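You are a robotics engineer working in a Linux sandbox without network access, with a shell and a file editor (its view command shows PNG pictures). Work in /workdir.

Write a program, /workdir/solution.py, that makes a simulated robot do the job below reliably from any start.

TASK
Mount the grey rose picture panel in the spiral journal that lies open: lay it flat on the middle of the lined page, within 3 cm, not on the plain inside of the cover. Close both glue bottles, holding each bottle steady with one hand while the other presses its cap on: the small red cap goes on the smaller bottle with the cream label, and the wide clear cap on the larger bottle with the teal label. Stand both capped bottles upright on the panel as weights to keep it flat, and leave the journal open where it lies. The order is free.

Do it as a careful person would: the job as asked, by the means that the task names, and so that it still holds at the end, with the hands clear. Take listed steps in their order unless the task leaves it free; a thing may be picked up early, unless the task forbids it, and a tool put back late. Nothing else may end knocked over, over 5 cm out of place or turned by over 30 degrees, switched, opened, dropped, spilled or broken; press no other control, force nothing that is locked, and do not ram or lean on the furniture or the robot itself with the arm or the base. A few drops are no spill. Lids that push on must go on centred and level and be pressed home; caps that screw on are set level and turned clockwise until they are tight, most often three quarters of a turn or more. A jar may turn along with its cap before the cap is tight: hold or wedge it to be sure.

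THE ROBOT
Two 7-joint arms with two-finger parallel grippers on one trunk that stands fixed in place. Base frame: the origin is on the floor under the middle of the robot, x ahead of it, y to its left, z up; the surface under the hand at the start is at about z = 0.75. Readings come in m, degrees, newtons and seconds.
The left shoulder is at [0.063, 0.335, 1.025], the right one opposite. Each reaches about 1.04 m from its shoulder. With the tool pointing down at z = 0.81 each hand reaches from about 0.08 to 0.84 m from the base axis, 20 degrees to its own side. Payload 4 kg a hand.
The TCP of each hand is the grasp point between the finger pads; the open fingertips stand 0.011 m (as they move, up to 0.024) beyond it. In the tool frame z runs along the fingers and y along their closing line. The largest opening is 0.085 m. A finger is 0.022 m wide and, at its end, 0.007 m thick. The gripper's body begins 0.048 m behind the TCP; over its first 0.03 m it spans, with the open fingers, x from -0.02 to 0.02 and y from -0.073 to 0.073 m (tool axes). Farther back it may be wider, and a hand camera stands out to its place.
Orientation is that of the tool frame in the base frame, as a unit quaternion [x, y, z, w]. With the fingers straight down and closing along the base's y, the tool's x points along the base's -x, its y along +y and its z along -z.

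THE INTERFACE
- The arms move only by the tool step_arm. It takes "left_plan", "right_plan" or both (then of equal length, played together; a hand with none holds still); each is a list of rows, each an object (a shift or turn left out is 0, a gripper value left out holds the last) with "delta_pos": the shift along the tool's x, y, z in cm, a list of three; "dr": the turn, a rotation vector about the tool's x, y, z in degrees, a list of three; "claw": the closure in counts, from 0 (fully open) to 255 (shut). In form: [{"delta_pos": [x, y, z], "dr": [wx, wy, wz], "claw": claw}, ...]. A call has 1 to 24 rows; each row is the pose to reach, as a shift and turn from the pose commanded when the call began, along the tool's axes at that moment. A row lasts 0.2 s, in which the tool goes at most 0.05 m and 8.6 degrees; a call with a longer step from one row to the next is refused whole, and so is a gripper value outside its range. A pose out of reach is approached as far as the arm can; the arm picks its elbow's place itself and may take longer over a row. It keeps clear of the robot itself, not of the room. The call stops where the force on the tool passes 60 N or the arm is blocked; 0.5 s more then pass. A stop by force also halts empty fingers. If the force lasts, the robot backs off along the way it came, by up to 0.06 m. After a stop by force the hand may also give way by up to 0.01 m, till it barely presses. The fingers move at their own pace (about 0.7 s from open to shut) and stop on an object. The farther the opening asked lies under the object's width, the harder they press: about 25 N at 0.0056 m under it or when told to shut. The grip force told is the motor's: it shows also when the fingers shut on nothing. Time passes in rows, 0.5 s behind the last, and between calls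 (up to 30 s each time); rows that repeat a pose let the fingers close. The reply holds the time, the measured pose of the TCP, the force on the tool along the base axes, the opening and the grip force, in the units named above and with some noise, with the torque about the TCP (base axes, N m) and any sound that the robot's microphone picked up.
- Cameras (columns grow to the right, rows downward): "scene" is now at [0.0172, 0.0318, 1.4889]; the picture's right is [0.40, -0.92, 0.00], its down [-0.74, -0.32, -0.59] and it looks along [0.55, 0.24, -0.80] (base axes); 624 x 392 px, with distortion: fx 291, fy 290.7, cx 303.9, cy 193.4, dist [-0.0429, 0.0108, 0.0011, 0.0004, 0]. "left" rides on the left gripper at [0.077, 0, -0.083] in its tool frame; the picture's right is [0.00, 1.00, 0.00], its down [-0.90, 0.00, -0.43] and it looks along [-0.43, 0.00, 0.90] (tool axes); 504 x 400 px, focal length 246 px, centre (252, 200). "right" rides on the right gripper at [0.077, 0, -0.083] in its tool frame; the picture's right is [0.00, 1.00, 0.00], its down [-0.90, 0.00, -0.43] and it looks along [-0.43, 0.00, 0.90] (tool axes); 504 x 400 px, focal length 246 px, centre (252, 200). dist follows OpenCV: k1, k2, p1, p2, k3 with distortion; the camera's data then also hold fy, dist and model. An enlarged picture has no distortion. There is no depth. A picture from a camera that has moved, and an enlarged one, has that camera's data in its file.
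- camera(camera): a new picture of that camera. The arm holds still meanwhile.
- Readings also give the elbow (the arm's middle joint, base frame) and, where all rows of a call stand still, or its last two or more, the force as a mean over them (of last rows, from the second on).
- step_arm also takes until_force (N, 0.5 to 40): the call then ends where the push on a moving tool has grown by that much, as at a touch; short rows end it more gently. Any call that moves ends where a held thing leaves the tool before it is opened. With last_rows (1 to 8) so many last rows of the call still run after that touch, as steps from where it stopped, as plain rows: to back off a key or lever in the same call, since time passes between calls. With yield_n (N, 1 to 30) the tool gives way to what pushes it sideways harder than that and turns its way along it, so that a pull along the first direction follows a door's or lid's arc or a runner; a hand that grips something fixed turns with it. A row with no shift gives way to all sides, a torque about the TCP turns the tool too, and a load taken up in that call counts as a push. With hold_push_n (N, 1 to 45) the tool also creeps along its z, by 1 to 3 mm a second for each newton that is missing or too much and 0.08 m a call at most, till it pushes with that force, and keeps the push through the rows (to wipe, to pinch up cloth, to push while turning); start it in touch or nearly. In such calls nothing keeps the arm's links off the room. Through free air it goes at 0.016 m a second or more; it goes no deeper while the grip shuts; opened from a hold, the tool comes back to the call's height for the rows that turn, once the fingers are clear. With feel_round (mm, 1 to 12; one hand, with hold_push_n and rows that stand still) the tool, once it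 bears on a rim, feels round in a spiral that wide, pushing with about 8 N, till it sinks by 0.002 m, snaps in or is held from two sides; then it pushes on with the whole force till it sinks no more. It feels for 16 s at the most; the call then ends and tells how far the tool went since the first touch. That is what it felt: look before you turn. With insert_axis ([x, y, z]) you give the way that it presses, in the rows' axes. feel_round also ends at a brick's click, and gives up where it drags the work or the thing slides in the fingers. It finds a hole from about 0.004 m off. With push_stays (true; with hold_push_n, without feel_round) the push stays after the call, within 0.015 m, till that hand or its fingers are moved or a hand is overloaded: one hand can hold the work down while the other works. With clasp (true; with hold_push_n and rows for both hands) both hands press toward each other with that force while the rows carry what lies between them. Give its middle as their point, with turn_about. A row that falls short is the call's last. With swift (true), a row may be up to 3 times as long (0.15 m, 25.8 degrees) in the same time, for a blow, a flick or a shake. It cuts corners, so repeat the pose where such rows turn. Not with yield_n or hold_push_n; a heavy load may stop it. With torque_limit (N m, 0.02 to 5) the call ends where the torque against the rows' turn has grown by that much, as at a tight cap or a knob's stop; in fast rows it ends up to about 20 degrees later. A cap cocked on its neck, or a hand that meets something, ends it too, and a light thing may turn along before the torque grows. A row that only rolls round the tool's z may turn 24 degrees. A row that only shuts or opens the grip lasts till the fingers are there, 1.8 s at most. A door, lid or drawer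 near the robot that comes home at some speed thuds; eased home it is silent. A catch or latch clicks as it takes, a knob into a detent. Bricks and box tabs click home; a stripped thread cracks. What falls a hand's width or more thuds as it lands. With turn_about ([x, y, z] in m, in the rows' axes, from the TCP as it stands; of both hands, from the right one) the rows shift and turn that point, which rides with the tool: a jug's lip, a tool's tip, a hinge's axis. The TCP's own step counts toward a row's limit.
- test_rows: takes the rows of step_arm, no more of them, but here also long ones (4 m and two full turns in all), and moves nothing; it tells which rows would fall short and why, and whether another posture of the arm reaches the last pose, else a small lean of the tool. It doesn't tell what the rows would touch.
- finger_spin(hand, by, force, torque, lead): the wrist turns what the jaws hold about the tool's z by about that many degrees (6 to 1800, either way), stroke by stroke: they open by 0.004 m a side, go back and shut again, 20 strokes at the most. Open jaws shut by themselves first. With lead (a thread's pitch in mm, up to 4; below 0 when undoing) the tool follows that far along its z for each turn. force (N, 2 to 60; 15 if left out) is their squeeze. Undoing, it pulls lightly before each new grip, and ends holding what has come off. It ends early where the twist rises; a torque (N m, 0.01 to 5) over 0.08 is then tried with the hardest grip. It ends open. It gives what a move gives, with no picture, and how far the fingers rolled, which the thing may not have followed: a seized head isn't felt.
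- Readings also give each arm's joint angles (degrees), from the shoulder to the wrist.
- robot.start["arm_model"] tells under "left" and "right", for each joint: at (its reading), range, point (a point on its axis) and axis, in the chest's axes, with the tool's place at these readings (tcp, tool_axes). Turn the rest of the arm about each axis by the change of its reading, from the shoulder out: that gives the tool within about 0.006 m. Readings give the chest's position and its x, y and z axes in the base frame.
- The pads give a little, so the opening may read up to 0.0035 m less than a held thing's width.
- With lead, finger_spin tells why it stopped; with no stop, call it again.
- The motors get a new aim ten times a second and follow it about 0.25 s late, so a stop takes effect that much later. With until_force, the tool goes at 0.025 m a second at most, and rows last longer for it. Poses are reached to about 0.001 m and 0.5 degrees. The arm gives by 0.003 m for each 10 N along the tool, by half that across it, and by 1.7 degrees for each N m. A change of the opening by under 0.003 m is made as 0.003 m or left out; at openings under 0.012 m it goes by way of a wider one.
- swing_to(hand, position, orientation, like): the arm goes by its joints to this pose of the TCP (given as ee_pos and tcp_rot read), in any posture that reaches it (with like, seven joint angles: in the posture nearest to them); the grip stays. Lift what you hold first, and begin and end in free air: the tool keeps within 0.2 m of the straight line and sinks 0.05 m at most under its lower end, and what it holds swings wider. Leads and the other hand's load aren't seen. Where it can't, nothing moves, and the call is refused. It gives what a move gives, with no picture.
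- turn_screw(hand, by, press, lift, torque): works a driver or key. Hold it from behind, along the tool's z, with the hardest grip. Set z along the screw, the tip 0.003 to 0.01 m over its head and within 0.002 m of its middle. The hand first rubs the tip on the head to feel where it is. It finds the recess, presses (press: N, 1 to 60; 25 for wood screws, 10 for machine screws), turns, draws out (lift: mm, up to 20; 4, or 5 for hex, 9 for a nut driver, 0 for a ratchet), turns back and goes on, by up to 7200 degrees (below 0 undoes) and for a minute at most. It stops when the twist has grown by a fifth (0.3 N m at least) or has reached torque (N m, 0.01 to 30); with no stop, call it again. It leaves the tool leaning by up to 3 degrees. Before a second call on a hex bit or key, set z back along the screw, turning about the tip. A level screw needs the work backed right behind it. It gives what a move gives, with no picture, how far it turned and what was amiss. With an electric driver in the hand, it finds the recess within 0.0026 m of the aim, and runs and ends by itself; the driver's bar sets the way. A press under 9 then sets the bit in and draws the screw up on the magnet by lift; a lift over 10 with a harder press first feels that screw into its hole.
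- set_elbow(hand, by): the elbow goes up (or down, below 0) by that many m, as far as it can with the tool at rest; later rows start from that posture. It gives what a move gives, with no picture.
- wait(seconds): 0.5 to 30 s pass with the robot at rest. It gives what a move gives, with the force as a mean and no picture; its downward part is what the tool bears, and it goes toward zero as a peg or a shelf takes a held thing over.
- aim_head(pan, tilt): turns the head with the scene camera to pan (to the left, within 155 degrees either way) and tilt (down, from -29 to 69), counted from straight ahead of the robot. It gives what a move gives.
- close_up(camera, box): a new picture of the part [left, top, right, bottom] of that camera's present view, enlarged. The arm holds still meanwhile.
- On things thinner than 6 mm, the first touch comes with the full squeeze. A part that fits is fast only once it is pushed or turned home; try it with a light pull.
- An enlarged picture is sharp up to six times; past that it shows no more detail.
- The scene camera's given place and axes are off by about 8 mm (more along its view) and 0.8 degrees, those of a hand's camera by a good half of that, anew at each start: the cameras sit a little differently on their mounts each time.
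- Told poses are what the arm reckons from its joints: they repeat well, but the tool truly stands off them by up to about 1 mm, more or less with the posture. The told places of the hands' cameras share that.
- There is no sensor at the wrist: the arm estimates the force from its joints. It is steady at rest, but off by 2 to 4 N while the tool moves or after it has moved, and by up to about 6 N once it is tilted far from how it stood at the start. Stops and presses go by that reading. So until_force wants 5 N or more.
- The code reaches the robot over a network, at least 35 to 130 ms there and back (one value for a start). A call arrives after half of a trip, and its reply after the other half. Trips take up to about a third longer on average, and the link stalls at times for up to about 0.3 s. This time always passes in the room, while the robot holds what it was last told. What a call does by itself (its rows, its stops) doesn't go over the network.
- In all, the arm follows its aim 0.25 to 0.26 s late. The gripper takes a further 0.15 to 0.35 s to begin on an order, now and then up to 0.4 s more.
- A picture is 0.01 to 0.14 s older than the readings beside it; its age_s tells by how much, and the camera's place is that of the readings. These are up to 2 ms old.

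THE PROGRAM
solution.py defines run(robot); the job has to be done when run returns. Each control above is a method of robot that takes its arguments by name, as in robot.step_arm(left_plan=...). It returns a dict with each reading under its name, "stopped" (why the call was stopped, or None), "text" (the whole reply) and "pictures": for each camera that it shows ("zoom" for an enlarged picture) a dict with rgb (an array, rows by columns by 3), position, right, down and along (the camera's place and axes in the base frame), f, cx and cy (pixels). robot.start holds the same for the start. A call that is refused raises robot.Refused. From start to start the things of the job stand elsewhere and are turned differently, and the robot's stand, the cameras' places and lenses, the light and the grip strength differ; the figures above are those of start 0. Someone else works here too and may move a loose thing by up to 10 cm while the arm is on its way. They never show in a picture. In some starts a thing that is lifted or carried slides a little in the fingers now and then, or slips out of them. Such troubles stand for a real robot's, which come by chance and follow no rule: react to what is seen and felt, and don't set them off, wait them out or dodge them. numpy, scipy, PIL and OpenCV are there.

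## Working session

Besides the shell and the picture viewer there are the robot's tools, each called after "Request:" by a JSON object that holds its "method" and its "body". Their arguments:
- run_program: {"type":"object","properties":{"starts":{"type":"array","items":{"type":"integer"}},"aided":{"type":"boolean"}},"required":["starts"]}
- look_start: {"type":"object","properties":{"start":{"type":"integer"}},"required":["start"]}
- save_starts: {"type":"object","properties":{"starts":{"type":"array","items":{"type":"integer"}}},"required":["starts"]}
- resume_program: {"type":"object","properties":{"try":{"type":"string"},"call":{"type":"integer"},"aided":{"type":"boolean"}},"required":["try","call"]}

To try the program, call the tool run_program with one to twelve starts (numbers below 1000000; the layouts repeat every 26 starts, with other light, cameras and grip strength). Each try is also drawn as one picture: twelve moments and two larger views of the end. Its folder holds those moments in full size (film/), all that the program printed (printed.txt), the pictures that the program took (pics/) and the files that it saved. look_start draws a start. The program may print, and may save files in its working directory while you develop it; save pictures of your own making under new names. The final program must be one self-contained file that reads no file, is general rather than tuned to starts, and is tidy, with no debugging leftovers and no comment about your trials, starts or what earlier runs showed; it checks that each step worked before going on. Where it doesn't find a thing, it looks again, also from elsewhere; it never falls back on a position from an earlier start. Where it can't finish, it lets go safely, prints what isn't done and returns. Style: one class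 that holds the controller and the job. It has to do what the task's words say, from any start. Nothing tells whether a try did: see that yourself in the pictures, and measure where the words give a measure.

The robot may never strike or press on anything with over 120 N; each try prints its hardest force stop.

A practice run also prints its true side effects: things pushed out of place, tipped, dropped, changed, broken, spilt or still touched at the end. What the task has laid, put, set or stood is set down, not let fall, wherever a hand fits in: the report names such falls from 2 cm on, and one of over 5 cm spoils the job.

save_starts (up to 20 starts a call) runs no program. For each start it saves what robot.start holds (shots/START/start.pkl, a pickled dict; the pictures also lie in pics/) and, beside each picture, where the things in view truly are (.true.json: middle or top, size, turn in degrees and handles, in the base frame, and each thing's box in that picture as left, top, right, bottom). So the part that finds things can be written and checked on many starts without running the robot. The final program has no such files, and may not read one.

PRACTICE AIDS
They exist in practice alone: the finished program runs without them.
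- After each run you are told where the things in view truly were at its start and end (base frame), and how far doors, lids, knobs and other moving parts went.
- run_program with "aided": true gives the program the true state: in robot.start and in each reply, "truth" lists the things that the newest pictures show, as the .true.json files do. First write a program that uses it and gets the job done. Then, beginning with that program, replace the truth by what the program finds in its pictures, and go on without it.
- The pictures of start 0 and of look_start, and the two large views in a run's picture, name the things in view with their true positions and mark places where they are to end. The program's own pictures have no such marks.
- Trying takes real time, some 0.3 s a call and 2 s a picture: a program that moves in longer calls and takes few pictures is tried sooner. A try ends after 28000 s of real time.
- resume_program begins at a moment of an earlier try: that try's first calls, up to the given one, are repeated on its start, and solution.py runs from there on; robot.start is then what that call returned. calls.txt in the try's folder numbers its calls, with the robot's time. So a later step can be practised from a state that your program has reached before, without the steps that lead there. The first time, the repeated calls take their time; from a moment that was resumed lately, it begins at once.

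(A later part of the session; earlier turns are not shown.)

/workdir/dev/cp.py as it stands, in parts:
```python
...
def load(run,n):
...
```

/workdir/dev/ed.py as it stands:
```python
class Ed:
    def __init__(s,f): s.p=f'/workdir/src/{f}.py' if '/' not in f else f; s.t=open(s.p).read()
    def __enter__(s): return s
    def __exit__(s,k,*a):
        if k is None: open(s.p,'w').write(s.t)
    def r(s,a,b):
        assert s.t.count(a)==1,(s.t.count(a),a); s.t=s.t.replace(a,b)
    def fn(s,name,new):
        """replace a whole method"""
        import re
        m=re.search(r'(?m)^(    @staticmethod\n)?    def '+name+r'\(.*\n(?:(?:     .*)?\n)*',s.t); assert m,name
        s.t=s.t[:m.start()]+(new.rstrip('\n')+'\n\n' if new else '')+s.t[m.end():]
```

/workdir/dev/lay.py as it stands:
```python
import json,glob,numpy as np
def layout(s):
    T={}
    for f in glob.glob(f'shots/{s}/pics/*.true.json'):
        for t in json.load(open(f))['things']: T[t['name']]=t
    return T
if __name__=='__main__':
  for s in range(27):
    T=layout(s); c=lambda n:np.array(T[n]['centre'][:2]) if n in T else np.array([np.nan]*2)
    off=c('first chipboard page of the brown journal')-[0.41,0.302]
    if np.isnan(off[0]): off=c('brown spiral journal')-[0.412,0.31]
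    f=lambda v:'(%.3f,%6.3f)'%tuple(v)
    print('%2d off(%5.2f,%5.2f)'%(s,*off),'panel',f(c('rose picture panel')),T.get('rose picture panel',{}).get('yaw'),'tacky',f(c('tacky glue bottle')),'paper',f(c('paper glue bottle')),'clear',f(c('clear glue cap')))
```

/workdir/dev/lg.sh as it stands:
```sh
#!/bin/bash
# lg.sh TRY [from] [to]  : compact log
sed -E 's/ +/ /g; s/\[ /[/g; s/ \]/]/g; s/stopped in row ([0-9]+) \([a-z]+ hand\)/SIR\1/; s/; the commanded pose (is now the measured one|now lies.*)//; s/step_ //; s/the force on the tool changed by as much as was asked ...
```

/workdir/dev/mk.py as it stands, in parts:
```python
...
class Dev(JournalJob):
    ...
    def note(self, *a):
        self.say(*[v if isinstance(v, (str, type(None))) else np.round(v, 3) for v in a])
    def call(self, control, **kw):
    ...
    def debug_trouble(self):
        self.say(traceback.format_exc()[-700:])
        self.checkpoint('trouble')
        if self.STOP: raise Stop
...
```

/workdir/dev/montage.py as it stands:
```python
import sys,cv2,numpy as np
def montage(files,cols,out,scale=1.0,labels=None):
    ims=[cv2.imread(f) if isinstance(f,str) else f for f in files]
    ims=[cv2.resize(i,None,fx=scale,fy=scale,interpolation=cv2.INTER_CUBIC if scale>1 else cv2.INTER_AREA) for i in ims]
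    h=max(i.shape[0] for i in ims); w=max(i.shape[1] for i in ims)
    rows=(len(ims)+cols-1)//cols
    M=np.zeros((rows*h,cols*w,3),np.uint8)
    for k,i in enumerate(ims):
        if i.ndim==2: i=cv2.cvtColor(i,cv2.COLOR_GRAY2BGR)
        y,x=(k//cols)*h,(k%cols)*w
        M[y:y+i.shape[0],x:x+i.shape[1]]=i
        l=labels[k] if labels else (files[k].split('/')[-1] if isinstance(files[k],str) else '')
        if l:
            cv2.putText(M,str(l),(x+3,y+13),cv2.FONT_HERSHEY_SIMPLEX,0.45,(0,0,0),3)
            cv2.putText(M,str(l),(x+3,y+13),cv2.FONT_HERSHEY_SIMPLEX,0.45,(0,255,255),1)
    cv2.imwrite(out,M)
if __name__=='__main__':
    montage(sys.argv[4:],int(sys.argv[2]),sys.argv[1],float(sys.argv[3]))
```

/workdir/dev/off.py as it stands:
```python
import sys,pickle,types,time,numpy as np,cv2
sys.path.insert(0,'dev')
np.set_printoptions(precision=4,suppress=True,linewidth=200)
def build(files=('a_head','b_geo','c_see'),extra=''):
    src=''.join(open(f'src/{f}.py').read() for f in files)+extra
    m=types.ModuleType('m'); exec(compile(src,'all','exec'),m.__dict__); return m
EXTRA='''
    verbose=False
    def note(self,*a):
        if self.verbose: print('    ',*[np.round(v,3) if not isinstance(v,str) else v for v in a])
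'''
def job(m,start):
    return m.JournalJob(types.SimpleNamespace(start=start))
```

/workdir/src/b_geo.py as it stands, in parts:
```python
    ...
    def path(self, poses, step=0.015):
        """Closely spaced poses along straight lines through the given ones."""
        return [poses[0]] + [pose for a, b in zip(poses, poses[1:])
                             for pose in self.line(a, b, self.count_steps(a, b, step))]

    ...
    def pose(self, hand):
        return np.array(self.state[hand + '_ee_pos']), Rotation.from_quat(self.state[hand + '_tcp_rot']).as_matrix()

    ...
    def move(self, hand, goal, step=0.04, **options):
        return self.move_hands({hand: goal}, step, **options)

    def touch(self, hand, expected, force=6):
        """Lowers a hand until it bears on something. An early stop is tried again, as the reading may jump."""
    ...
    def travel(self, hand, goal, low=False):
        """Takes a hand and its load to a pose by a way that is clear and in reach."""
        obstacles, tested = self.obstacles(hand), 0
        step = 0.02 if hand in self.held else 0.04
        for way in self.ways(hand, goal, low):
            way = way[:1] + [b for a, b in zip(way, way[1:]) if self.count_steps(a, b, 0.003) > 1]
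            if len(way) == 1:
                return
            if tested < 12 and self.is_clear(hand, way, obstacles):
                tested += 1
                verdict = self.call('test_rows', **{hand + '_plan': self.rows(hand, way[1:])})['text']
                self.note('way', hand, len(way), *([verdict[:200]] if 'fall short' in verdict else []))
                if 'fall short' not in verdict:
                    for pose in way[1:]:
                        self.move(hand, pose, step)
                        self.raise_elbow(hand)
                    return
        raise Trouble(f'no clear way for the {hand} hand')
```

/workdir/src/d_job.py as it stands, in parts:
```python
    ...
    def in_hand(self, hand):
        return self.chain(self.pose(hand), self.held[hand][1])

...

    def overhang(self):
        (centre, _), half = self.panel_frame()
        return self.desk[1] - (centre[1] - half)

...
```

```bash
cd /workdir && dev/lg.sh 016_start0 127 160 260 | grep -v "^ "; tail -12 runs/016_start0/calls.txt | tr '\n' ';'; cat runs/016_start0/pics/$(ls runs/016_start0/pics | grep left.json | tail -1) | head -c 100; ls runs/016_start0/film | tr '\n' ' '
```

```text
[127 t192] left [0.451 0.398 1.078] q [-16 11 -7 88 1 80 9] F [-0.1, 0.5, 2.6] gap 0.0264 
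[128 t192] way left 3
[129 t195] left [0.786 0.314 0.952] q [-23 72 -33 23 -19 87 91] F [-1.3, 4.2, 1.8] gap 0.0264 
[130 t196] left [0.794 0.318 0.844] q [-23 80 -32 24 -18 82 97] F [0.7, 1.1, 1.4] gap 0.0264 
[131 t198] elbow [0.438 0.498 1.099] [-23.1 80.3 -31.3 24.1 -19.2 81.8 97.5]
[132 t198] == checkpoint again
[132 t198] again red cap [0.31 -2.007 -0.] 0.967
[133 t199] left [0.804 0.27 0.805] q [-20 83 -31 26 -20 76 98] F [-0.8, 2.9, 2.0] gap 0.0264 
[134 t199] == checkpoint again
[134 t199] again red cap [-0.042 0.05 -0.] 0.962
[135 t201] left [0.811 0.241 0.779] q [-17 85 -31 25 -20 73 97] F [0.1, 3.4, 1.6] gap 0.0264 
[136 t202] left [0.811 0.241 0.78] q [-17 85 -31 25 -20 73 97] F [-0.3, 3.6, 1.7] gap 0.0184 
[137 t203] left [0.811 0.242 0.776] q [-17 86 -31 25 -20 73 97] F [0.0, 2.9, 3.0] gap 0.018 SIR4: touch
[138 t204] left [0.812 0.242 0.776] q [-17 86 -31 25 -20 73 97] F [0.3, 1.7, 1.9] gap 0.0128 
[138 t204] grip red cap 12.8 [-11.307 0.723 12.99]
[139 t206] left [0.811 0.242 0.793] q [-17 84 -31 26 -20 73 96] F [-0.9, 2.4, 1.0] gap 0.0128 H[0 -1 -1]/96 
[140 t206] way left 2
[141 t209] left [0.686 0.156 0.793] q [-20 72 -36 61 -19 58 107] F [0.2, 1.5, -0.4] gap 0.0 H[23 18 -21]/96 SIR8: the held thing left the tool
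[141 t209] ~~~~~~~~~~~~^^^^^^
<run_path>.Trouble: SIR8: the held thing left the tool

[141 t209] == checkpoint trouble
130 196.2 s step_arm;131 197.7 s set_elbow;132 197.7 s close_up;133 199.3 s step_arm;134 199.4 s close_up;135 200.7 s step_arm;136 201.9 s step_arm;137 203.3 s step_arm;138 204.4 s step_arm;139 206.5 s step_arm;140 206.6 s test_rows;141 208.9 s step_arm;00_128s.png 01_137s.png 02_144s.png 03_144s.png 04_154s.png 05_162s.png 06_172s.png 07_182s.png 08_195s.png 09_195s.png 10_207s.png 11_209s.png cat: runs/016_start0/pics/: Is a directory
```

```bash
cd /workdir && python3 dev/mk.py stop 016_start0 141 "job.let_go()"
```

```text
resume at call 141
1415 lines
```

Request:
{"method": "resume_program", "body": {"try": "016_start0", "call": 141, "aided": true}}

```text
start 0: the program ran to its end; ended at 356 s after 90 calls; force stops 0; side effects: paper glue is still touched; paper glue/cap is still touched; picture: runs/017_start0/film.png
truly, at the start (base frame, m): rose picture panel middle [0.479, -0.063, 0.751], turned -90.0 degrees; first chipboard page of the brown journal middle [0.41, 0.302, 0.765], turned to -0.0 degrees (shut 0.0, open 180.0); paper glue bottle middle [0.842, 0.072, 0.806], turned -89.0 degrees; tacky glue bottle middle [0.653, 0.118, 0.815], turned -111.0 degrees; second chipboard page of the brown journal middle [0.411, 0.302, 0.762], turned to -0.0 degrees (shut 0.0, open 180.0); third chipboard page of the brown journal middle [0.411, 0.302, 0.76], turned to -0.0 degrees (shut 0.0, open 180.0); fourth chipboard page of the brown journal middle [0.41, 0.302, 0.758], turned to -0.0 degrees (shut 0.0, open 180.0); fifth chipboard page of the brown journal middle [0.411, 0.302, 0.756], turned to -0.0 degrees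 (shut 0.0, open 180.0); sixth chipboard page of the brown journal middle [0.411, 0.302, 0.753], turned to -0.0 degrees (shut 0.0, open 180.0); brown spiral journal middle [0.412, 0.31, 0.761], turned -102.0 degrees; brown journal cover middle [0.442, 0.451, 0.751], turned to 180.0 degrees (shut 0.0, open 180.0); ivory paper rosebud middle [0.706, 0.324, 0.757], turned -12.0 degrees; clear glue cap middle [0.52, 0.15, 0.767], turned -90.0 degrees; small pale pink paper rose middle [0.716, 0.299, 0.759], turned 89.0 degrees; small pale pink paper rose middle [0.728, 0.328, 0.759], turned -120.0 degrees; bone folder middle [0.595, -0.083, 0.752], turned 82.0 degrees
truly, at the end (base frame, m): rose picture panel middle [0.406, 0.3, 0.766], turned -102.0 degrees; first chipboard page of the brown journal middle [0.41, 0.302, 0.765], turned to -0.0 degrees (shut 0.0, open 180.0); paper glue bottle middle [0.6, 0.06, 0.806], turned -70.0 degrees; tacky glue bottle middle [0.443, 0.313, 0.832], turned -100.0 degrees; red nozzle cap middle [0.6, 0.06, 0.857], turned -125.0 degrees; bone folder middle [0.595, -0.083, 0.752], turned 82.0 degrees; eraser middle [0.7, -0.085, 0.756], turned -70.0 degrees; small pale pink paper rose middle [0.716, 0.299, 0.759], turned 89.0 degrees; small pale pink paper rose middle [0.75, 0.288, 0.759], turned 96.0 degrees; clear glue cap middle [0.443, 0.313, 0.887], turned -81.0 degrees; ivory paper rosebud middle [0.706, 0.324, 0.757], turned -12.0 degrees; pale pink paper rosebud middle [0.739, 0.308, 0.758], turned 155.0 degrees; small pale pink paper rose middle [0.728, 0.328, 0.759], turned -120.0 degrees; medium pale pink paper rose middle [0.76, 0.316, 0.76], turned -117.0 degrees; second chipboard page of the brown journal middle [0.411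, 0.302, 0.762], turned to -0.0 degrees (shut 0.0, open 180.0); third chipboard page of the brown journal middle [0.411, 0.302, 0.76], turned to -0.0 degrees (shut 0.0, open 180.0)
truly, parts that move: first chipboard page of the brown journal turns from 0 (shut) to 180 (open) degrees: -0 at the start, -0 to -0 on the way, -0 at the end; second chipboard page of the brown journal turns from 0 (shut) to 180 (open) degrees: -0 at the start, -0 to -0 on the way, -0 at the end; third chipboard page of the brown journal turns from 0 (shut) to 180 (open) degrees: -0 at the start, -0 to -0 on the way, -0 at the end; fourth chipboard page of the brown journal turns from 0 (shut) to 180 (open) degrees: -0 at the start, -0 to -0 on the way, -0 at the end; fifth chipboard page of the brown journal turns from 0 (shut) to 180 (open) degrees: -0 at the start, -0 to -0 on the way, -0 at the end; sixth chipboard page of the brown journal turns from 0 (shut) to 180 (open) degrees: -0 at the start, -0 to -0 on the way, -0 at the end; brown journal cover turns from 0 (shut) to 180 (open) degrees: 180 at the start, 180 to 180 on the way, 180 at the end; lamp shade turns from -35 (shut) to 20 (open) degrees: 0 at the start, 0 to 0 on the way, 0 at the end
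stopped for debugging
calls 231 time 356.2
```

```bash
cd /workdir && dev/lg.sh 017_start0 159 260 220 | grep -v "^ " | grep -v " bottle \[0.[0-9 .-]*0.75\] 0" | grep -v "checkpoint\| way " | sed -E 's/ q \[[^]]*\]//' | tail -62; P=runs/017_start0/pics; python3 dev/montage.py v/m.png 3 0.8 $(ls $P/*zoom.png | tail -5)
```

```text
[170 t242] again red cap [0.071 0.164 -0.] 0.796
[171 t243] left [0.815 0.232 0.782] F [-0.6, 3.0, 3.4] gap 0.0268 
[172 t244] left [0.814 0.232 0.783] F [-0.2, 2.9, 2.5] gap 0.0188 
[173 t245] left [0.815 0.232 0.778] F [-0.5, 1.5, 3.5] gap 0.0188 SIR4: touch
[174 t247] left [0.815 0.232 0.778] F [-0.5, 1.0, 5.1] gap 0.0124 
[174 t247] grip red cap 12.4 [-13.676 -0.742 15.652]
[175 t249] left [0.815 0.232 0.795] F [0.4, 1.1, 0.4] gap 0.0124 H[2 -1 -1]/97 
[177 t251] left [0.683 0.146 0.796] F [1.1, 2.2, 1.9] gap 0.0128 H[1 -1 -2]/97 
[178 t253] left [0.683 0.145 0.776] F [-0.9, 1.9, 4.2] gap 0.0124 H[1 -1 -2]/96 SIR7: touch
[179 t254] left [0.683 0.145 0.776] F [-1.2, 2.2, 3.4] gap 0.0244 
[180 t256] left [0.683 0.169 0.842] F [-0.3, 0.4, 1.3] gap 0.0244 
[181 t256] again red cap [-0.818 -0.176 -0.] 0.774
[183 t257] left [0.682 0.169 0.955] F [-1.0, 1.3, 0.9] gap 0.0244 
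[184 t260] left [0.462 0.401 1.081] F [0.3, 1.5, 1.5] gap 0.0244 
[185 t262] left [0.462 0.401 1.081] F [0.7, 1.4, -0.2] gap 0.0853 
[186 t268] swing right [0.62 -0.1 1.03] F [-0.6, -2.2, 0.9] gap 0.0853 
[187 t269] right [0.62 -0.1 1.03] F [-0.5, -2.2, 1.0] gap 0.0624 
[189 t271] right [0.797 -0.01 0.964] F [-0.5, -2.4, 0.5] gap 0.0624 
[190 t275] elbow [0.437 -0.482 1.134] [-20.6 75.7 -70.8 70.9 10.5 15.6 63.6]
[191 t276] right [0.798 -0.009 0.84] F [-0.8, -1.9, 1.4] gap 0.0624 
[192 t280] elbow [0.457 -0.411 1.14] [-10.5 74.6 -36.9 69.8 -77.2 28.3 137.8]
[193 t280] again paper bottle [-1.648 -1.121 -0.] 0.76
[194 t282] right [0.824 0.038 0.818] F [-0.8, -2.7, 1.2] gap 0.0624 
[195 t282] again paper bottle [-0.803 -1.226 -0.] 0.702
[196 t283] right [0.841 0.069 0.806] F [-0.3, -2.2, 1.6] gap 0.0624 
[197 t284] right [0.841 0.069 0.806] F [-0.3, -2.2, 1.8] gap 0.0335 
[197 t284] grip paper bottle 33.5 [-51.593 -0.007 21.733]
[197 t284] station [0.605 0.057 0.75] 80
[198 t285] right [0.842 0.069 0.826] F [-1.1, -2.0, -0.5] gap 0.0335 H[-2 1 0]/0 
[200 t288] right [0.604 0.054 0.826] F [-0.4, -1.7, 1.3] gap 0.0335 H[0 0 0]/1 
[201 t291] right [0.603 0.056 0.806] F [-0.5, -1.6, 2.2] gap 0.0335 H[-1 -1 1]/0 SIR9: touch
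[201 t291] down paper bottle [-0.715 1.814 -0.006]
[202 t292] right [0.603 0.056 0.806] F [-0.5, -1.6, 1.1] gap 0.0423 H[-1 -1 0]/0 
[203 t293] right [0.604 0.055 0.806] F [-0.4, -1.1, 1.1] gap 0.0332 H[0 0 1]/0 
[204 t293] sight paper bottle [-0.142 -0.646 1.516] 0.652 0.687
[205 t295] left [0.462 0.401 1.081] F [-0.9, 0.9, 0.7] gap 0.0268 
[207 t298] left [0.686 0.129 0.956] F [-1.2, 2.0, 0.2] gap 0.0268 
[208 t299] left [0.688 0.13 0.88] F [-1.1, 1.7, 1.7] gap 0.0268 
[209 t299] again red cap [0.188 0.094 -0.] 0.65
[210 t301] left [0.684 0.134 0.819] F [0.0, 1.0, 1.1] gap 0.0268 
[211 t301] again red cap [0.177 -0.144 -0.] 0.62
[212 t302] left [0.684 0.136 0.779] F [-1.1, 1.4, 0.6] gap 0.0268 
[213 t304] left [0.684 0.136 0.779] F [-1.0, 1.5, 0.5] gap 0.0188 
[214 t305] left [0.684 0.136 0.775] F [-0.2, 0.3, 1.9] gap 0.0188 SIR3: touch
[215 t306] left [0.685 0.136 0.775] F [-0.8, 0.4, 1.6] gap 0.0112 
[215 t306] grip red cap 11.2 [-15.163 0.842 19.655]
[216 t308] left [0.685 0.136 0.793] F [-1.7, 1.3, -0.1] gap 0.0112 H[2 -2 1]/94 
[218 t310] left [0.683 0.137 0.957] F [-1.0, 1.9, -0.1] gap 0.0112 H[2 -3 1]/94 
[219 t313] left [0.549 0.088 1.005] F [1.7, 4.1, -2.9] gap 0.0112 H[2 0 2]/4 
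[220 t316] elbow [0.398 0.493 1.216] [-24.8 63.5 -32.9 85.1 -59.2 80. 137.5]
[221 t318] left [0.547 0.087 0.897] F [-0.3, 4.8, -1.4] gap 0.0112 H[1 0 1]/4 
[222 t318] sight red cap [0.889 -0.819 1.499] 5.931 0.771
[223 t319] left [0.606 0.078 0.89] F [-0.7, 4.3, -0.8] gap 0.0112 H[-1 1 0]/3 
[224 t320] left [0.605 0.079 0.874] F [0.3, 3.1, 0.5] gap 0.0112 H[-1 1 1]/2 
[227 t322] left [0.604 0.078 0.857] F [0.7, 3.3, -1.8] gap 0.0112 H[0 0 1]/2 heard: snap | SIR7: touch
[227 t322] touch [0.323 -0.501 92.051]
[228 t340] left [0.603 0.079 0.857] F [1.8, 1.5, 5.5] gap 0.0112 H[0 1 1]/2 the left tool went since the first touch: [-0.0019, 0.001, 0.0]
[228 t340] press [0.259 -0.249 92.216] [1.8 1.5 5.5]
[229 t356] left [0.601 0.08 0.857] F [2.2, 1.3, 5.9] gap 0.0112 H[0 1 1]/2 the left tool went since the first touch: [-0.0019, 0.001, -0.0001]
[229 t356] press [0.234 -0.11 91.883] [2.2 1.3 5.9]
[231 t356] NoneType: None
```

View /workdir/v/m.png

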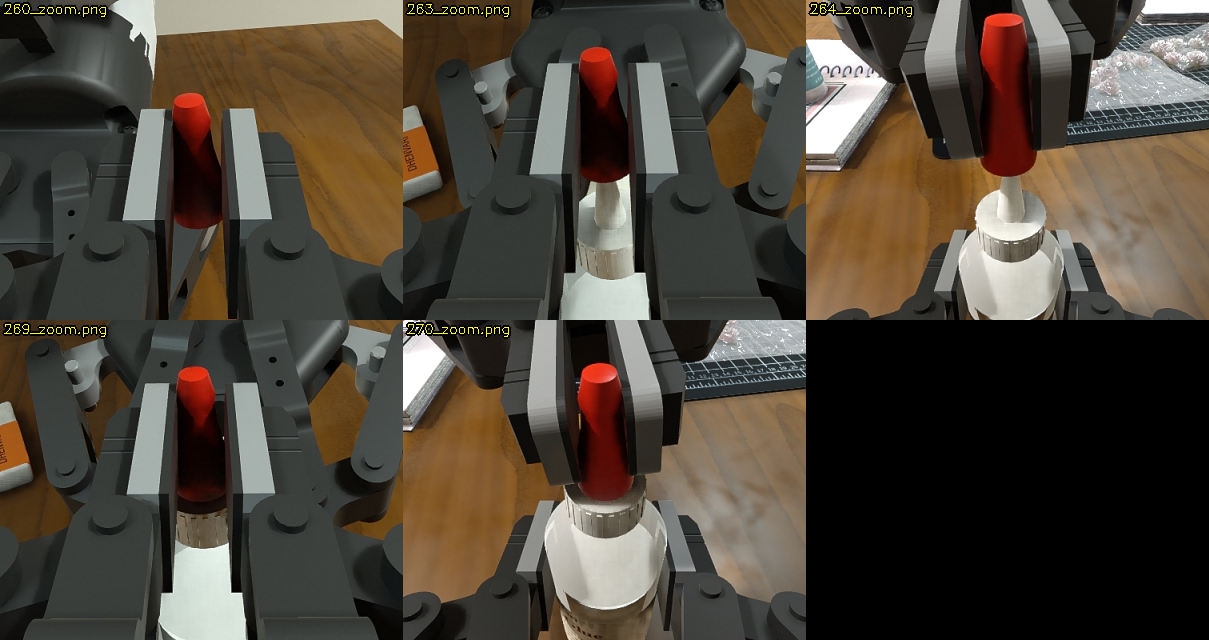

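```bash
cd /workdir && dev/lg.sh 017_start0 141 170 220 | grep -v "^ " | grep -v " bottle \[0.[0-9 .-]*0.75\] 0" | grep -v "checkpoint\| way " | sed -E 's/ q \[[^]]*\]//' | head -40; python3 - <<'E'
import sys; sys.path.insert(0,'dev')
from cp import *
import glob
for f in sorted(glob.glob('runs/017_start0/cp_*'))[:4]:
    n=int(f.split('cp_')[1][:3]); m,j,V,T=load('017_start0',n); print(n,T.get('red nozzle cap'))
E
ls runs/017_start0/film | tr '\n' ' '
```

```text
[142 t210] left [0.685 0.156 0.818] F [-1.5, 1.4, 1.2] gap 0.0128 H[0 -1 -1]/96 
[144 t212] left [0.812 0.241 0.806] F [-0.9, 2.9, 0.9] gap 0.0128 H[0 -2 -1]/96 
[145 t214] elbow [0.456 0.459 1.083] [-17.2 82.5 -31.2 26.3 -20. 73.6 95.9]
[146 t216] left [0.812 0.242 0.776] F [-1.0, 2.2, 2.3] gap 0.0128 H[0 -1 -2]/96 
[147 t217] left [0.812 0.242 0.776] F [-0.9, 2.3, 2.1] gap 0.0256 
[148 t219] left [0.801 0.295 0.821] F [-0.2, 2.2, 1.5] gap 0.0256 
[150 t220] left [0.791 0.292 0.95] F [1.0, 2.8, 2.3] gap 0.0256 
[151 t223] left [0.46 0.402 1.08] F [-0.6, 0.5, 0.1] gap 0.0256 
[152 t225] left [0.46 0.402 1.08] F [-0.4, 0.4, -0.5] gap 0.0853 
[153 t227] left [0.38 0.22 1.089] F [0.9, 1.6, 0.4] gap 0.0853 
[153 t227] right [0.38 -0.22 1.09] F [0.2, -1.0, 0.5] gap 0.0853 
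[156 t228] left [0.479 0.221 1.091] F [-1.2, 1.9, 2.4] gap 0.0853 
[156 t228] right [0.48 -0.221 1.09] F [-1.4, -1.2, -0.4] gap 0.0853 
[159 t230] left [0.6 0.219 1.09] F [0.3, 0.5, 2.0] gap 0.0853 
[159 t230] right [0.6 -0.22 1.09] F [-0.9, -0.3, -0.9] gap 0.0853 
[161 t230] stands tacky bottle 0.848
[161 t230] red [0.815 0.228 0.758] [-0.126 0.992 -0.] 351 0.99 0.5
[161 t230] red [0.815 0.228 0.758] [0.126 -0.992 0.] 351 1.0 0.505
[161 t230] red [0.818 0.23 0.758] [-0.012 1. 0.] 456 1.0 0.373
[161 t230] red [0.818 0.23 0.758] [0.012 -1. -0.] 456 1.0 0.373
[162 t230] red [0.815 0.229 0.758] [-0.118 0.993 0.] 331 0.416 1.163
[162 t230] red [0.815 0.229 0.758] [0.118 -0.993 -0.] 331 0.852 2.383
[163 t234] left [0.46 0.4 1.081] F [0.2, 0.7, 0.8] gap 0.0853 
[163 t234] right [0.459 -0.399 1.079] F [0.2, -0.1, 0.6] gap 0.0853 
[163 t234] survey tacky bottle [0.446 0.315 0.767] panel [0.408 0.302 0.767] paper bottle [0.845 0.074 0.75] red cap [0.813 0.241 0.759]
[164 t235] left [0.461 0.4 1.081] F [-0.6, 1.2, 0.4] gap 0.0268 
[166 t238] left [0.78 0.266 0.955] F [-1.3, 1.5, 1.5] gap 0.0268 
[167 t240] left [0.803 0.266 0.876] F [0.1, 1.9, 2.1] gap 0.0268 
[168 t240] again red cap [0.247 -2.198 -0.] 0.872
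[169 t242] left [0.81 0.244 0.82] F [-2.0, 1.0, 3.4] gap 0.0268 
[170 t242] again red cap [0.071 0.164 -0.] 0.796
161 {'name': 'red nozzle cap', 'centre': [0.815, 0.224, 0.756], 'size': [0.012, 0.014, 0.028], 'yaw': 100.0, 'tilt': 96, 'foot_top_z': [0.749, 0.764]}
163 {'name': 'red nozzle cap', 'centre': [0.815, 0.224, 0.756], 'size': [0.012, 0.014, 0.028], 'yaw': 100.0, 'tilt': 96, 'foot_top_z': [0.749, 0.764]}
168 {'name': 'red nozzle cap', 'centre': [0.815, 0.224, 0.756], 'size': [0.012, 0.014, 0.028], 'yaw': 100.0, 'tilt': 96, 'foot_top_z': [0.749, 0.764]}
170 {'name': 'red nozzle cap', 'centre': [0.815, 0.224, 0.756], 'size': [0.012, 0.014, 0.028], 'yaw': 100.0, 'tilt': 96, 'foot_top_z': [0.749, 0.764]}
00_188s.png 01_199s.png 02_210s.png 03_223s.png 04_235s.png 05_249s.png 06_268s.png 07_283s.png 08_298s.png 09_316s.png 10_339s.png 11_356s.png 
```

```bash
cd /workdir && python3 - <<'E'
import sys; sys.path.insert(0,'dev')
from ed import Ed
with Ed('a_head') as e:
    e.r("""        self.capped = set()
""","""        self.capped = set()
        self.snapped = False  # whether a snap was heard since a cap was last lined up
""")
with Ed('b_geo') as e:
    e.r("""            self.state = reply
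""","""            self.state = reply
        self.snapped |= 'snap' in reply['text']
""")
    e.r("if self.pose(hand)[0][2] < level + 0.003:","if self.pose(hand)[0][2] < level + 0.003:")
with Ed('d_job') as e:
    e.r("""            self.touch('left', top - seat - 0.008, 5)
""","""            self.snapped = False
            self.touch('left', top - seat - 0.008, 5)
""")
    e.r("""                reply = self.call('step_arm', left_plan=[{}] * 4, hold_push_n=push, feel_round=3, insert_axis=down)
                self.note('press', 1000 * (self.in_hand('left')[0] - self.in_hand('right')[0]), self.state['left_ft_force'])
                if 'snap' in reply['text']:
                    return
""","""                if not self.snapped:
                    self.call('step_arm', left_plan=[{}] * 4, hold_push_n=push, feel_round=3, insert_axis=down)
                    self.note('press', 1000 * (self.in_hand('left')[0] - self.in_hand('right')[0]), self.state['left_ft_force'])
            if self.snapped:
                return
""")
    e.r("""            self.debug_trouble()
            self.move('left', self.raised""","""            self.note('no snap')
            self.move('left', self.raised""")
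E
cat > dev/ev.py <<'E'
"""ev.py TRY... : events of a dev run"""
import sys,re,glob
for pat in sys.argv[1:]:
  for d in sorted(glob.glob('runs/'+pat+'*')):
    L=open(d+'/log.txt').read().split('\n'); out=[]; last={}
    for l in L:
        m=re.match(r'\[(\d+) t(\d+)\] (.*)',l)
        if not m:
            if 'Trouble:' in l or 'Refused' in l: out.append('!!'+re.sub(r'.*(Trouble|Refused):','',l)[:70])
            continue
        n,s=m.group(1),re.sub(r' +',' ',m.group(3)).replace('[ ','[').strip()
        h=re.search(r'(left|right) .* H\[ *(-?\d+) +(-?\d+) +(-?\d+)\]/(\w+)',s)
        if h:
            v=[int(x) for x in h.group(2,3,4)]; p=last.get(h.group(1),[0,0,0])
            if max(abs(a-b) for a,b in zip(v,p))>3: out.append(f'{n}:H{v}/{h.group(5)}'.replace(' ',''))
            last[h.group(1)]=v
        if s.startswith('grip'): last={}; out.append(f"{n}:{s.split()[1]}")
        if s.startswith('again'):
            v=[float(x) for x in re.findall(r'-?[\d.]+(?:e-?\d+)?',s)]
            if max(map(abs,v[:3]))>5 or v[-1]<0.5: out.append(f'{n}:{s}')
        if s.startswith(('park','no snap','overhang','moved','lying','fail')): out.append(f'{n}:{s}')
        if s.startswith('sight'):
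            v=[float(x) for x in re.findall(r'-?[\d.]+(?:e-?\d+)?',s)]
            if 'red' in s and (v[-1]<0.6 or v[-2]>8): out.append(f'{n}:{s}')
        if 'heard' in s: out.append(f"{n}:<{re.search(r'heard: ([a-z, ]+)',s).group(1).strip()}>")
        if s.startswith('press'): out.append('P')
        if 'fall short' in s: out.append(f'{n}:short')
    print(d[5:],' '.join(out),'||',open(d+'/printed.txt').read().strip().split('\n')[-2:])
E
python3 dev/ev.py 015 016 017; python3 dev/mock.py 'range(26)' '[None]' | grep -v OK; python3 dev/mk.py dev
```

```text
015_start0 88:clear 100:<snap> P 136:paper 154:red !! stopped in row 4 (left hand): the held thing left the tool; the comma || ['stopped for debugging', 'calls 157 time 234.8']
016_start0 138:red 141:H[23,18,-21]/96 !! stopped in row 8 (left hand): the held thing left the tool; the comma || ['stopped for debugging', 'calls 141 time 208.9']
017_start0 174:red 197:paper 215:red 227:<snap> P P || ['stopped for debugging', 'calls 231 time 356.2']
0 None FAIL t124 cpu0.1 station [0.54 0.04 0.75] 55; TROUBLE m.Trouble: the cap did not snap onto the tacky bottle
1 None FAIL t157 cpu0.1 park paper bottle; station [ 0.54 -0.01  0.75] 70; TROUBLE m.Trouble: the cap did not snap onto the tacky bottle
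2 None FAIL t121 cpu0.1 station [0.5  0.   0.75] 70; TROUBLE m.Trouble: the cap did not snap onto the tacky bottle
3 None FAIL t123 cpu0.1 station [0.53 0.05 0.75] 85; TROUBLE m.Trouble: the cap did not snap onto the tacky bottle
4 None FAIL t158 cpu0.1 park paper bottle; station [ 0.54 -0.01  0.75] 70; TROUBLE m.Trouble: the cap did not snap onto the tacky bottle
5 None FAIL t131 cpu0.5 station [0.51 0.07 0.75] 70; HIGH tacky bottle; TROUBLE m.Trouble: the cap did not snap onto the tacky bottle
6 None FAIL t125 cpu0.1 station [0.54 0.04 0.75] 55; TROUBLE m.Trouble: the cap did not snap onto the tacky bottle
7 None FAIL t124 cpu0.1 station [0.59 0.04 0.75] 55; TROUBLE m.Trouble: the cap did not snap onto the tacky bottle
8 None FAIL t131 cpu0.4 station [ 0.54 -0.01  0.75] 70; HIGH tacky bottle; TROUBLE m.Trouble: the cap did not snap onto the tacky bottle
9 None FAIL t159 cpu0.3 park paper bottle; station [ 0.54 -0.08  0.75] 70; TROUBLE m.Trouble: the cap did not snap onto the tacky bottle
10 None FAIL t128 cpu0.3 station [ 0.49 -0.06  0.75] 70; TROUBLE m.Trouble: the cap did not snap onto the tacky bottle
11 None FAIL t158 cpu0.2 park paper bottle; station [ 0.49 -0.01  0.75] 70; TROUBLE m.Trouble: the cap did not snap onto the tacky bottle
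12 None FAIL t125 cpu0.1 station [ 0.49 -0.01  0.75] 70; TROUBLE m.Trouble: the cap did not snap onto the tacky bottle
13 None FAIL t121 cpu0.1 station [ 0.59 -0.01  0.75] 55; TROUBLE m.Trouble: the cap did not snap onto the tacky bottle
14 None FAIL t126 cpu0.1 station [ 0.54 -0.03  0.75] 70; TROUBLE m.Trouble: the cap did not snap onto the tacky bottle
15 None FAIL t128 cpu0.1 station [ 0.54 -0.01  0.75] 70; TROUBLE m.Trouble: the cap did not snap onto the tacky bottle
16 None FAIL t125 cpu0.1 station [ 0.54 -0.01  0.75] 70; TROUBLE m.Trouble: the cap did not snap onto the tacky bottle
17 None FAIL t159 cpu0.1 park paper bottle; station [ 0.54 -0.01  0.75] 70; TROUBLE m.Trouble: the cap did not snap onto the tacky bottle
18 None FAIL t137 cpu0.1 park paper bottle; station [ 0.54 -0.06  0.75] 70; TROUBLE m.Trouble: the cap did not snap onto the tacky bottle
19 None FAIL t128 cpu0.1 station [ 0.47 -0.01  0.75] 70; TROUBLE m.Trouble: the cap did not snap onto the tacky bottle
20 None FAIL t124 cpu0.1 station [ 0.54 -0.01  0.75] 70; TROUBLE m.Trouble: the cap did not snap onto the tacky bottle
21 None FAIL t125 cpu0.1 station [0.47 0.04 0.75] 70; TROUBLE m.Trouble: the cap did not snap onto the tacky bottle
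22 None FAIL t122 cpu0.1 station [ 0.49 -0.01  0.75] 70; TROUBLE m.Trouble: the cap did not snap onto the tacky bottle
23 None FAIL t123 cpu0.1 station [ 0.54 -0.01  0.75] 70; TROUBLE m.Trouble: the cap did not snap onto the tacky bottle
24 None FAIL t128 cpu0.1 station [0.54 0.04 0.75] 55; TROUBLE m.Trouble: the cap did not snap onto the tacky bottle
25 None FAIL t140 cpu0.1 park paper bottle; station [ 0.49 -0.01  0.75] 70; TROUBLE m.Trouble: the cap did not snap onto the tacky bottle
1416 lines
```

Request:
{"method": "run_program", "body": {"starts": [1,2,3,4], "aided": true}}

```text
start 1: the program ran to its end; ended at 565 s after 378 calls; force stops 0; side effects: kraft journal was pushed out of place; picture: runs/018_start1/film.png
truly, at the start (base frame, m): rose picture panel middle [0.413, -0.356, 0.751], turned -90.0 degrees; first chipboard page of the brown journal middle [0.41, 0.252, 0.765], turned to -0.0 degrees (shut 0.0, open 180.0); paper glue bottle middle [0.471, -0.006, 0.806], turned 94.0 degrees; tacky glue bottle middle [0.786, -0.007, 0.815], turned 12.0 degrees; pencil middle [0.575, -0.32, 0.754], turned -87.0 degrees; clear glue cap middle [0.52, 0.1, 0.767], turned -90.0 degrees; bone folder middle [0.595, -0.133, 0.752], turned 82.0 degrees; second chipboard page of the brown journal middle [0.411, 0.252, 0.762], turned to -0.0 degrees (shut 0.0, open 180.0); fourth chipboard page of the brown journal middle [0.41, 0.252, 0.758], turned to -0.0 degrees (shut 0.0, open 180.0); brown spiral journal middle [0.412, 0.26, 0.761], turned -102.0 degrees; eraser middle [0.7, -0.135, 0.756], turned -70.0 degrees
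truly, at the end (base frame, m): rose picture panel middle [0.398, 0.341, 0.766], turned -101.0 degrees; first chipboard page of the brown journal middle [0.4, 0.337, 0.765], turned to -0.0 degrees (shut 0.0, open 180.0); paper glue bottle middle [0.38, 0.245, 0.806], turned 97.0 degrees; tacky glue bottle middle [0.441, 0.352, 0.832], turned 8.0 degrees; clear glue cap middle [0.441, 0.352, 0.887], turned -80.0 degrees; red nozzle cap middle [0.38, 0.245, 0.857], turned -140.0 degrees; second chipboard page of the brown journal middle [0.4, 0.337, 0.762], turned to -0.0 degrees (shut 0.0, open 180.0); third chipboard page of the brown journal middle [0.4, 0.337, 0.76], turned to -0.0 degrees (shut 0.0, open 180.0); fourth chipboard page of the brown journal middle [0.4, 0.337, 0.758], turned to -0.0 degrees (shut 0.0, open 180.0); fifth chipboard page of the brown journal middle [0.4, 0.337, 0.756], turned to -0.0 degrees (shut 0.0, open 180.0); sixth chipboard page of the brown journal middle [0.4, 0.337, 0.753], turned to -0.0 degrees (shut 0.0, open 180.0); brown spiral journal middle [0.401, 0.345, 0.761], turned -101.0 degrees; brown journal cover middle [0.429, 0.486, 0.751], turned to 180.0 degrees (shut 0.0, open 180.0); pencil middle [0.575, -0.32, 0.754], turned -87.0 degrees; ivory paper rosebud middle [0.706, 0.274, 0.757], turned -12.0 degrees; card sheet middle [0.709, 0.511, 0.752], its own corners [[0.567, 0.618, 0.752], [0.572, 0.398, 0.752], [0.852, 0.404, 0.752], [0.847, 0.624, 0.752]], 100% lying open
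truly, parts that move: first chipboard page of the brown journal turns from 0 (shut) to 180 (open) degrees: -0 at the start, -0 to -0 on the way, -0 at the end; second chipboard page of the brown journal turns from 0 (shut) to 180 (open) degrees: -0 at the start, -0 to -0 on the way, -0 at the end; fourth chipboard page of the brown journal turns from 0 (shut) to 180 (open) degrees: -0 at the start, -0 to -0 on the way, -0 at the end; brown journal cover turns from 0 (shut) to 180 (open) degrees: 180 at the start, 180 to 180 on the way, 180 at the end; third chipboard page of the brown journal turns from 0 (shut) to 180 (open) degrees: -0 at the start, -0 to -0 on the way, -0 at the end; fifth chipboard page of the brown journal turns from 0 (shut) to 180 (open) degrees: -0 at the start, -0 to -0 on the way, -0 at the end; sixth chipboard page of the brown journal turns from 0 (shut) to 180 (open) degrees: -0 at the start, -0 to -0 on the way, -0 at the end; lamp shade turns from -35 (shut) to 20 (open) degrees: 0 at the start, 0 to 0 on the way, 0 at the end
Trouble: stopped in row 13 (right hand): the held thing left the tool; the commanded pose is now the measured one
Trouble: stopped in row 8 (right hand): the held thing left the tool; the commanded pose is now the measured one
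Trouble: the tacky bottle was not found
Trouble: the tacky bottle was not found
Trouble: the tacky bottle was not found
Not done: stand the tacky bottle on the panel
calls 378 time 564.5

start 2: the program ran to its end; ended at 331 s after 217 calls; force stops 0; side effects: none; picture: runs/018_start2/film.png
truly, at the start (base frame, m): rose picture panel middle [0.351, -0.224, 0.751], turned -90.0 degrees; first chipboard page of the brown journal middle [0.41, 0.252, 0.765], turned to -0.0 degrees (shut 0.0, open 180.0); paper glue bottle middle [0.836, 0.084, 0.806], turned 103.0 degrees; tacky glue bottle middle [0.55, -0.05, 0.815], turned 179.0 degrees; pencil middle [0.575, -0.32, 0.754], turned -87.0 degrees; bone folder middle [0.595, -0.133, 0.752], turned 82.0 degrees; clear glue cap middle [0.52, 0.1, 0.767], turned -90.0 degrees; second chipboard page of the brown journal middle [0.411, 0.252, 0.762], turned to -0.0 degrees (shut 0.0, open 180.0); eraser middle [0.7, -0.135, 0.756], turned -70.0 degrees; fourth chipboard page of the brown journal middle [0.41, 0.252, 0.758], turned to -0.0 degrees (shut 0.0, open 180.0); brown spiral journal middle [0.412, 0.26, 0.761], turned -102.0 degrees; brown journal cover middle [0.442, 0.401, 0.751], turned to 180.0 degrees (shut 0.0, open 180.0); hot glue gun middle [0.854, -0.216, 0.77], turned 90.0 degrees; glue gun trigger middle [0.849, -0.212, 0.77], slid to -0.0 (shut 0.0, open 0.012)
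truly, at the end (base frame, m): rose picture panel middle [0.408, 0.255, 0.766], turned -102.0 degrees; first chipboard page of the brown journal middle [0.41, 0.252, 0.765], turned to -0.0 degrees (shut 0.0, open 180.0); paper glue bottle middle [0.379, 0.242, 0.823], turned 113.0 degrees; tacky glue bottle middle [0.449, 0.266, 0.832], turned -172.0 degrees; clear glue cap middle [0.449, 0.266, 0.887], turned -81.0 degrees; red nozzle cap middle [0.379, 0.242, 0.873], turned -118.0 degrees; brown journal cover middle [0.442, 0.401, 0.751], turned to 180.0 degrees (shut 0.0, open 180.0); second chipboard page of the brown journal middle [0.411, 0.252, 0.762], turned to -0.0 degrees (shut 0.0, open 180.0); third chipboard page of the brown journal middle [0.411, 0.252, 0.76], turned to -0.0 degrees (shut 0.0, open 180.0); pencil middle [0.575, -0.32, 0.754], turned -87.0 degrees; fourth chipboard page of the brown journal middle [0.41, 0.252, 0.758], turned to -0.0 degrees (shut 0.0, open 180.0); fifth chipboard page of the brown journal middle [0.411, 0.252, 0.756], turned to -0.0 degrees (shut 0.0, open 180.0); sixth chipboard page of the brown journal middle [0.411, 0.252, 0.753], turned to -0.0 degrees (shut 0.0, open 180.0); brown spiral journal middle [0.412, 0.26, 0.761], turned -102.0 degrees; ivory paper rosebud middle [0.706, 0.274, 0.757], turned -12.0 degrees; card sheet middle [0.709, 0.511, 0.752], its own corners [[0.567, 0.618, 0.752], [0.572, 0.398, 0.752], [0.852, 0.404, 0.752], [0.847, 0.624, 0.752]], 100% lying open
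truly, parts that move: first chipboard page of the brown journal turns from 0 (shut) to 180 (open) degrees: -0 at the start, -0 to -0 on the way, -0 at the end; second chipboard page of the brown journal turns from 0 (shut) to 180 (open) degrees: -0 at the start, -0 to -0 on the way, -0 at the end; fourth chipboard page of the brown journal turns from 0 (shut) to 180 (open) degrees: -0 at the start, -0 to -0 on the way, -0 at the end; brown journal cover turns from 0 (shut) to 180 (open) degrees: 180 at the start, 180 to 180 on the way, 180 at the end; glue gun trigger slides from 0 (shut) to 12 (open) mm: -0 at the start, -0 to -0 on the way, -0 at the end; third chipboard page of the brown journal turns from 0 (shut) to 180 (open) degrees: -0 at the start, -0 to -0 on the way, -0 at the end; fifth chipboard page of the brown journal turns from 0 (shut) to 180 (open) degrees: -0 at the start, -0 to -0 on the way, -0 at the end; sixth chipboard page of the brown journal turns from 0 (shut) to 180 (open) degrees: -0 at the start, -0 to -0 on the way, -0 at the end
The job is done.
calls 217 time 331.0

start 3: the program ran to its end; ended at 663 s after 415 calls; force stops 0; side effects: none; picture: runs/018_start3/film.png
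truly, at the start (base frame, m): rose picture panel middle [0.282, -0.124, 0.751], turned -90.0 degrees; first chipboard page of the brown journal middle [0.36, 0.302, 0.765], turned to -0.0 degrees (shut 0.0, open 180.0); paper glue bottle middle [0.439, 0.07, 0.806], turned -138.0 degrees; tacky glue bottle middle [0.482, -0.054, 0.815], turned -106.0 degrees; bone folder middle [0.545, -0.083, 0.752], turned 82.0 degrees; pencil middle [0.525, -0.27, 0.754], turned -87.0 degrees; clear glue cap middle [0.47, 0.15, 0.767], turned -90.0 degrees; eraser middle [0.65, -0.085, 0.756], turned -70.0 degrees; second chipboard page of the brown journal middle [0.361, 0.302, 0.762], turned to -0.0 degrees (shut 0.0, open 180.0); fourth chipboard page of the brown journal middle [0.36, 0.302, 0.758], turned to -0.0 degrees (shut 0.0, open 180.0); brown spiral journal middle [0.362, 0.31, 0.761], turned -102.0 degrees; hot glue gun middle [0.804, -0.166, 0.77], turned 90.0 degrees; glue gun trigger middle [0.799, -0.162, 0.77], slid to -0.0 (shut 0.0, open 0.012); glazed drip tile middle [0.8, -0.15, 0.753], turned -90.0 degrees; brown journal cover middle [0.392, 0.451, 0.751], turned to 180.0 degrees (shut 0.0, open 180.0); small pale pink paper rose middle [0.666, 0.299, 0.759], turned 89.0 degrees
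truly, at the end (base frame, m): rose picture panel middle [0.357, 0.305, 0.766], turned -102.0 degrees; first chipboard page of the brown journal middle [0.36, 0.302, 0.765], turned to -0.0 degrees (shut 0.0, open 180.0); paper glue bottle middle [0.329, 0.292, 0.823], turned -111.0 degrees; tacky glue bottle middle [0.399, 0.314, 0.832], turned -103.0 degrees; clear glue cap middle [0.399, 0.314, 0.887], turned -78.0 degrees; red nozzle cap middle [0.329, 0.292, 0.873], turned -24.0 degrees; brown journal cover middle [0.392, 0.451, 0.751], turned to 180.0 degrees (shut 0.0, open 180.0); second chipboard page of the brown journal middle [0.361, 0.302, 0.762], turned to -0.0 degrees (shut 0.0, open 180.0); third chipboard page of the brown journal middle [0.361, 0.302, 0.76], turned to -0.0 degrees (shut 0.0, open 180.0); fourth chipboard page of the brown journal middle [0.36, 0.302, 0.758], turned to -0.0 degrees (shut 0.0, open 180.0); fifth chipboard page of the brown journal middle [0.361, 0.302, 0.756], turned to -0.0 degrees (shut 0.0, open 180.0); sixth chipboard page of the brown journal middle [0.361, 0.302, 0.753], turned to -0.0 degrees (shut 0.0, open 180.0); brown spiral journal middle [0.362, 0.31, 0.761], turned -102.0 degrees; pencil middle [0.525, -0.27, 0.754], turned -87.0 degrees; ivory paper rosebud middle [0.656, 0.324, 0.757], turned -12.0 degrees; small pale pink paper rose middle [0.666, 0.299, 0.759], turned 89.0 degrees
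truly, parts that move: first chipboard page of the brown journal turns from 0 (shut) to 180 (open) degrees: -0 at the start, -0 to -0 on the way, -0 at the end; second chipboard page of the brown journal turns from 0 (shut) to 180 (open) degrees: -0 at the start, -0 to -0 on the way, -0 at the end; fourth chipboard page of the brown journal turns from 0 (shut) to 180 (open) degrees: -0 at the start, -0 to -0 on the way, -0 at the end; glue gun trigger slides from 0 (shut) to 12 (open) mm: -0 at the start, -0 to -0 on the way, -0 at the end; brown journal cover turns from 0 (shut) to 180 (open) degrees: 180 at the start, 180 to 180 on the way, 180 at the end; third chipboard page of the brown journal turns from 0 (shut) to 180 (open) degrees: -0 at the start, -0 to -0 on the way, -0 at the end; fifth chipboard page of the brown journal turns from 0 (shut) to 180 (open) degrees: -0 at the start, -0 to -0 on the way, -0 at the end; sixth chipboard page of the brown journal turns from 0 (shut) to 180 (open) degrees: -0 at the start, -0 to -0 on the way, -0 at the end
Trouble: no clear way for the right hand
Trouble: the cap did not snap onto the paper bottle
The job is done.
calls 415 time 662.9

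start 4: the program ran to its end; ended at 378 s after 248 calls; force stops 0; side effects: none; picture: runs/018_start4/film.png
truly, at the start (base frame, m): rose picture panel middle [0.498, -0.148, 0.751], turned -90.0 degrees; first chipboard page of the brown journal middle [0.41, 0.252, 0.765], turned to -0.0 degrees (shut 0.0, open 180.0); paper glue bottle middle [0.433, 0.026, 0.806], turned 30.0 degrees; tacky glue bottle middle [0.604, 0.11, 0.815], turned 9.0 degrees; second chipboard page of the brown journal middle [0.411, 0.252, 0.762], turned to -0.0 degrees (shut 0.0, open 180.0); third chipboard page of the brown journal middle [0.411, 0.252, 0.76], turned to -0.0 degrees (shut 0.0, open 180.0); fourth chipboard page of the brown journal middle [0.41, 0.252, 0.758], turned to -0.0 degrees (shut 0.0, open 180.0); fifth chipboard page of the brown journal middle [0.411, 0.252, 0.756], turned to -0.0 degrees (shut 0.0, open 180.0); clear glue cap middle [0.52, 0.1, 0.767], turned -90.0 degrees; sixth chipboard page of the brown journal middle [0.411, 0.252, 0.753], turned to -0.0 degrees (shut 0.0, open 180.0); brown spiral journal middle [0.412, 0.26, 0.761], turned -102.0 degrees; bone folder middle [0.595, -0.133, 0.752], turned 82.0 degrees; brown journal cover middle [0.442, 0.401, 0.751], turned to 180.0 degrees (shut 0.0, open 180.0); ivory paper rosebud middle [0.706, 0.274, 0.757], turned -12.0 degrees; small pale pink paper rose middle [0.716, 0.249, 0.759], turned 89.0 degrees; pencil middle [0.575, -0.32, 0.754], turned -87.0 degrees
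truly, at the end (base frame, m): rose picture panel middle [0.409, 0.257, 0.766], turned -102.0 degrees; first chipboard page of the brown journal middle [0.41, 0.252, 0.765], turned to -0.0 degrees (shut 0.0, open 180.0); paper glue bottle middle [0.379, 0.246, 0.823], turned 20.0 degrees; tacky glue bottle middle [0.451, 0.272, 0.832], turned 19.0 degrees; clear glue cap middle [0.451, 0.272, 0.887], turned -80.0 degrees; red nozzle cap middle [0.379, 0.246, 0.873], turned -103.0 degrees; brown journal cover middle [0.442, 0.401, 0.751], turned to 180.0 degrees (shut 0.0, open 180.0); second chipboard page of the brown journal middle [0.411, 0.252, 0.762], turned to -0.0 degrees (shut 0.0, open 180.0); pencil middle [0.575, -0.32, 0.754], turned -87.0 degrees; third chipboard page of the brown journal middle [0.411, 0.252, 0.76], turned to -0.0 degrees (shut 0.0, open 180.0); fourth chipboard page of the brown journal middle [0.41, 0.252, 0.758], turned to -0.0 degrees (shut 0.0, open 180.0); fifth chipboard page of the brown journal middle [0.411, 0.252, 0.756], turned to -0.0 degrees (shut 0.0, open 180.0); sixth chipboard page of the brown journal middle [0.411, 0.252, 0.753], turned to -0.0 degrees (shut 0.0, open 180.0); brown spiral journal middle [0.412, 0.26, 0.761], turned -102.0 degrees; ivory paper rosebud middle [0.706, 0.274, 0.757], turned -12.0 degrees; card sheet middle [0.709, 0.511, 0.752], its own corners [[0.567, 0.618, 0.752], [0.572, 0.398, 0.752], [0.852, 0.404, 0.752], [0.847, 0.624, 0.752]], 100% lying open
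truly, parts that move: first chipboard page of the brown journal turns from 0 (shut) to 180 (open) degrees: -0 at the start, -0 to -0 on the way, -0 at the end; second chipboard page of the brown journal turns from 0 (shut) to 180 (open) degrees: -0 at the start, -0 to -0 on the way, -0 at the end; third chipboard page of the brown journal turns from 0 (shut) to 180 (open) degrees: -0 at the start, -0 to -0 on the way, -0 at the end; fourth chipboard page of the brown journal turns from 0 (shut) to 180 (open) degrees: -0 at the start, -0 to -0 on the way, -0 at the end; fifth chipboard page of the brown journal turns from 0 (shut) to 180 (open) degrees: -0 at the start, -0 to -0 on the way, -0 at the end; sixth chipboard page of the brown journal turns from 0 (shut) to 180 (open) degrees: -0 at the start, -0 to -0 on the way, -0 at the end; brown journal cover turns from 0 (shut) to 180 (open) degrees: 180 at the start, 180 to 180 on the way, 180 at the end; lamp shade turns from -35 (shut) to 20 (open) degrees: 0 at the start, 0 to 0 on the way, 0 at the end
The job is done.
calls 248 time 378.2
```

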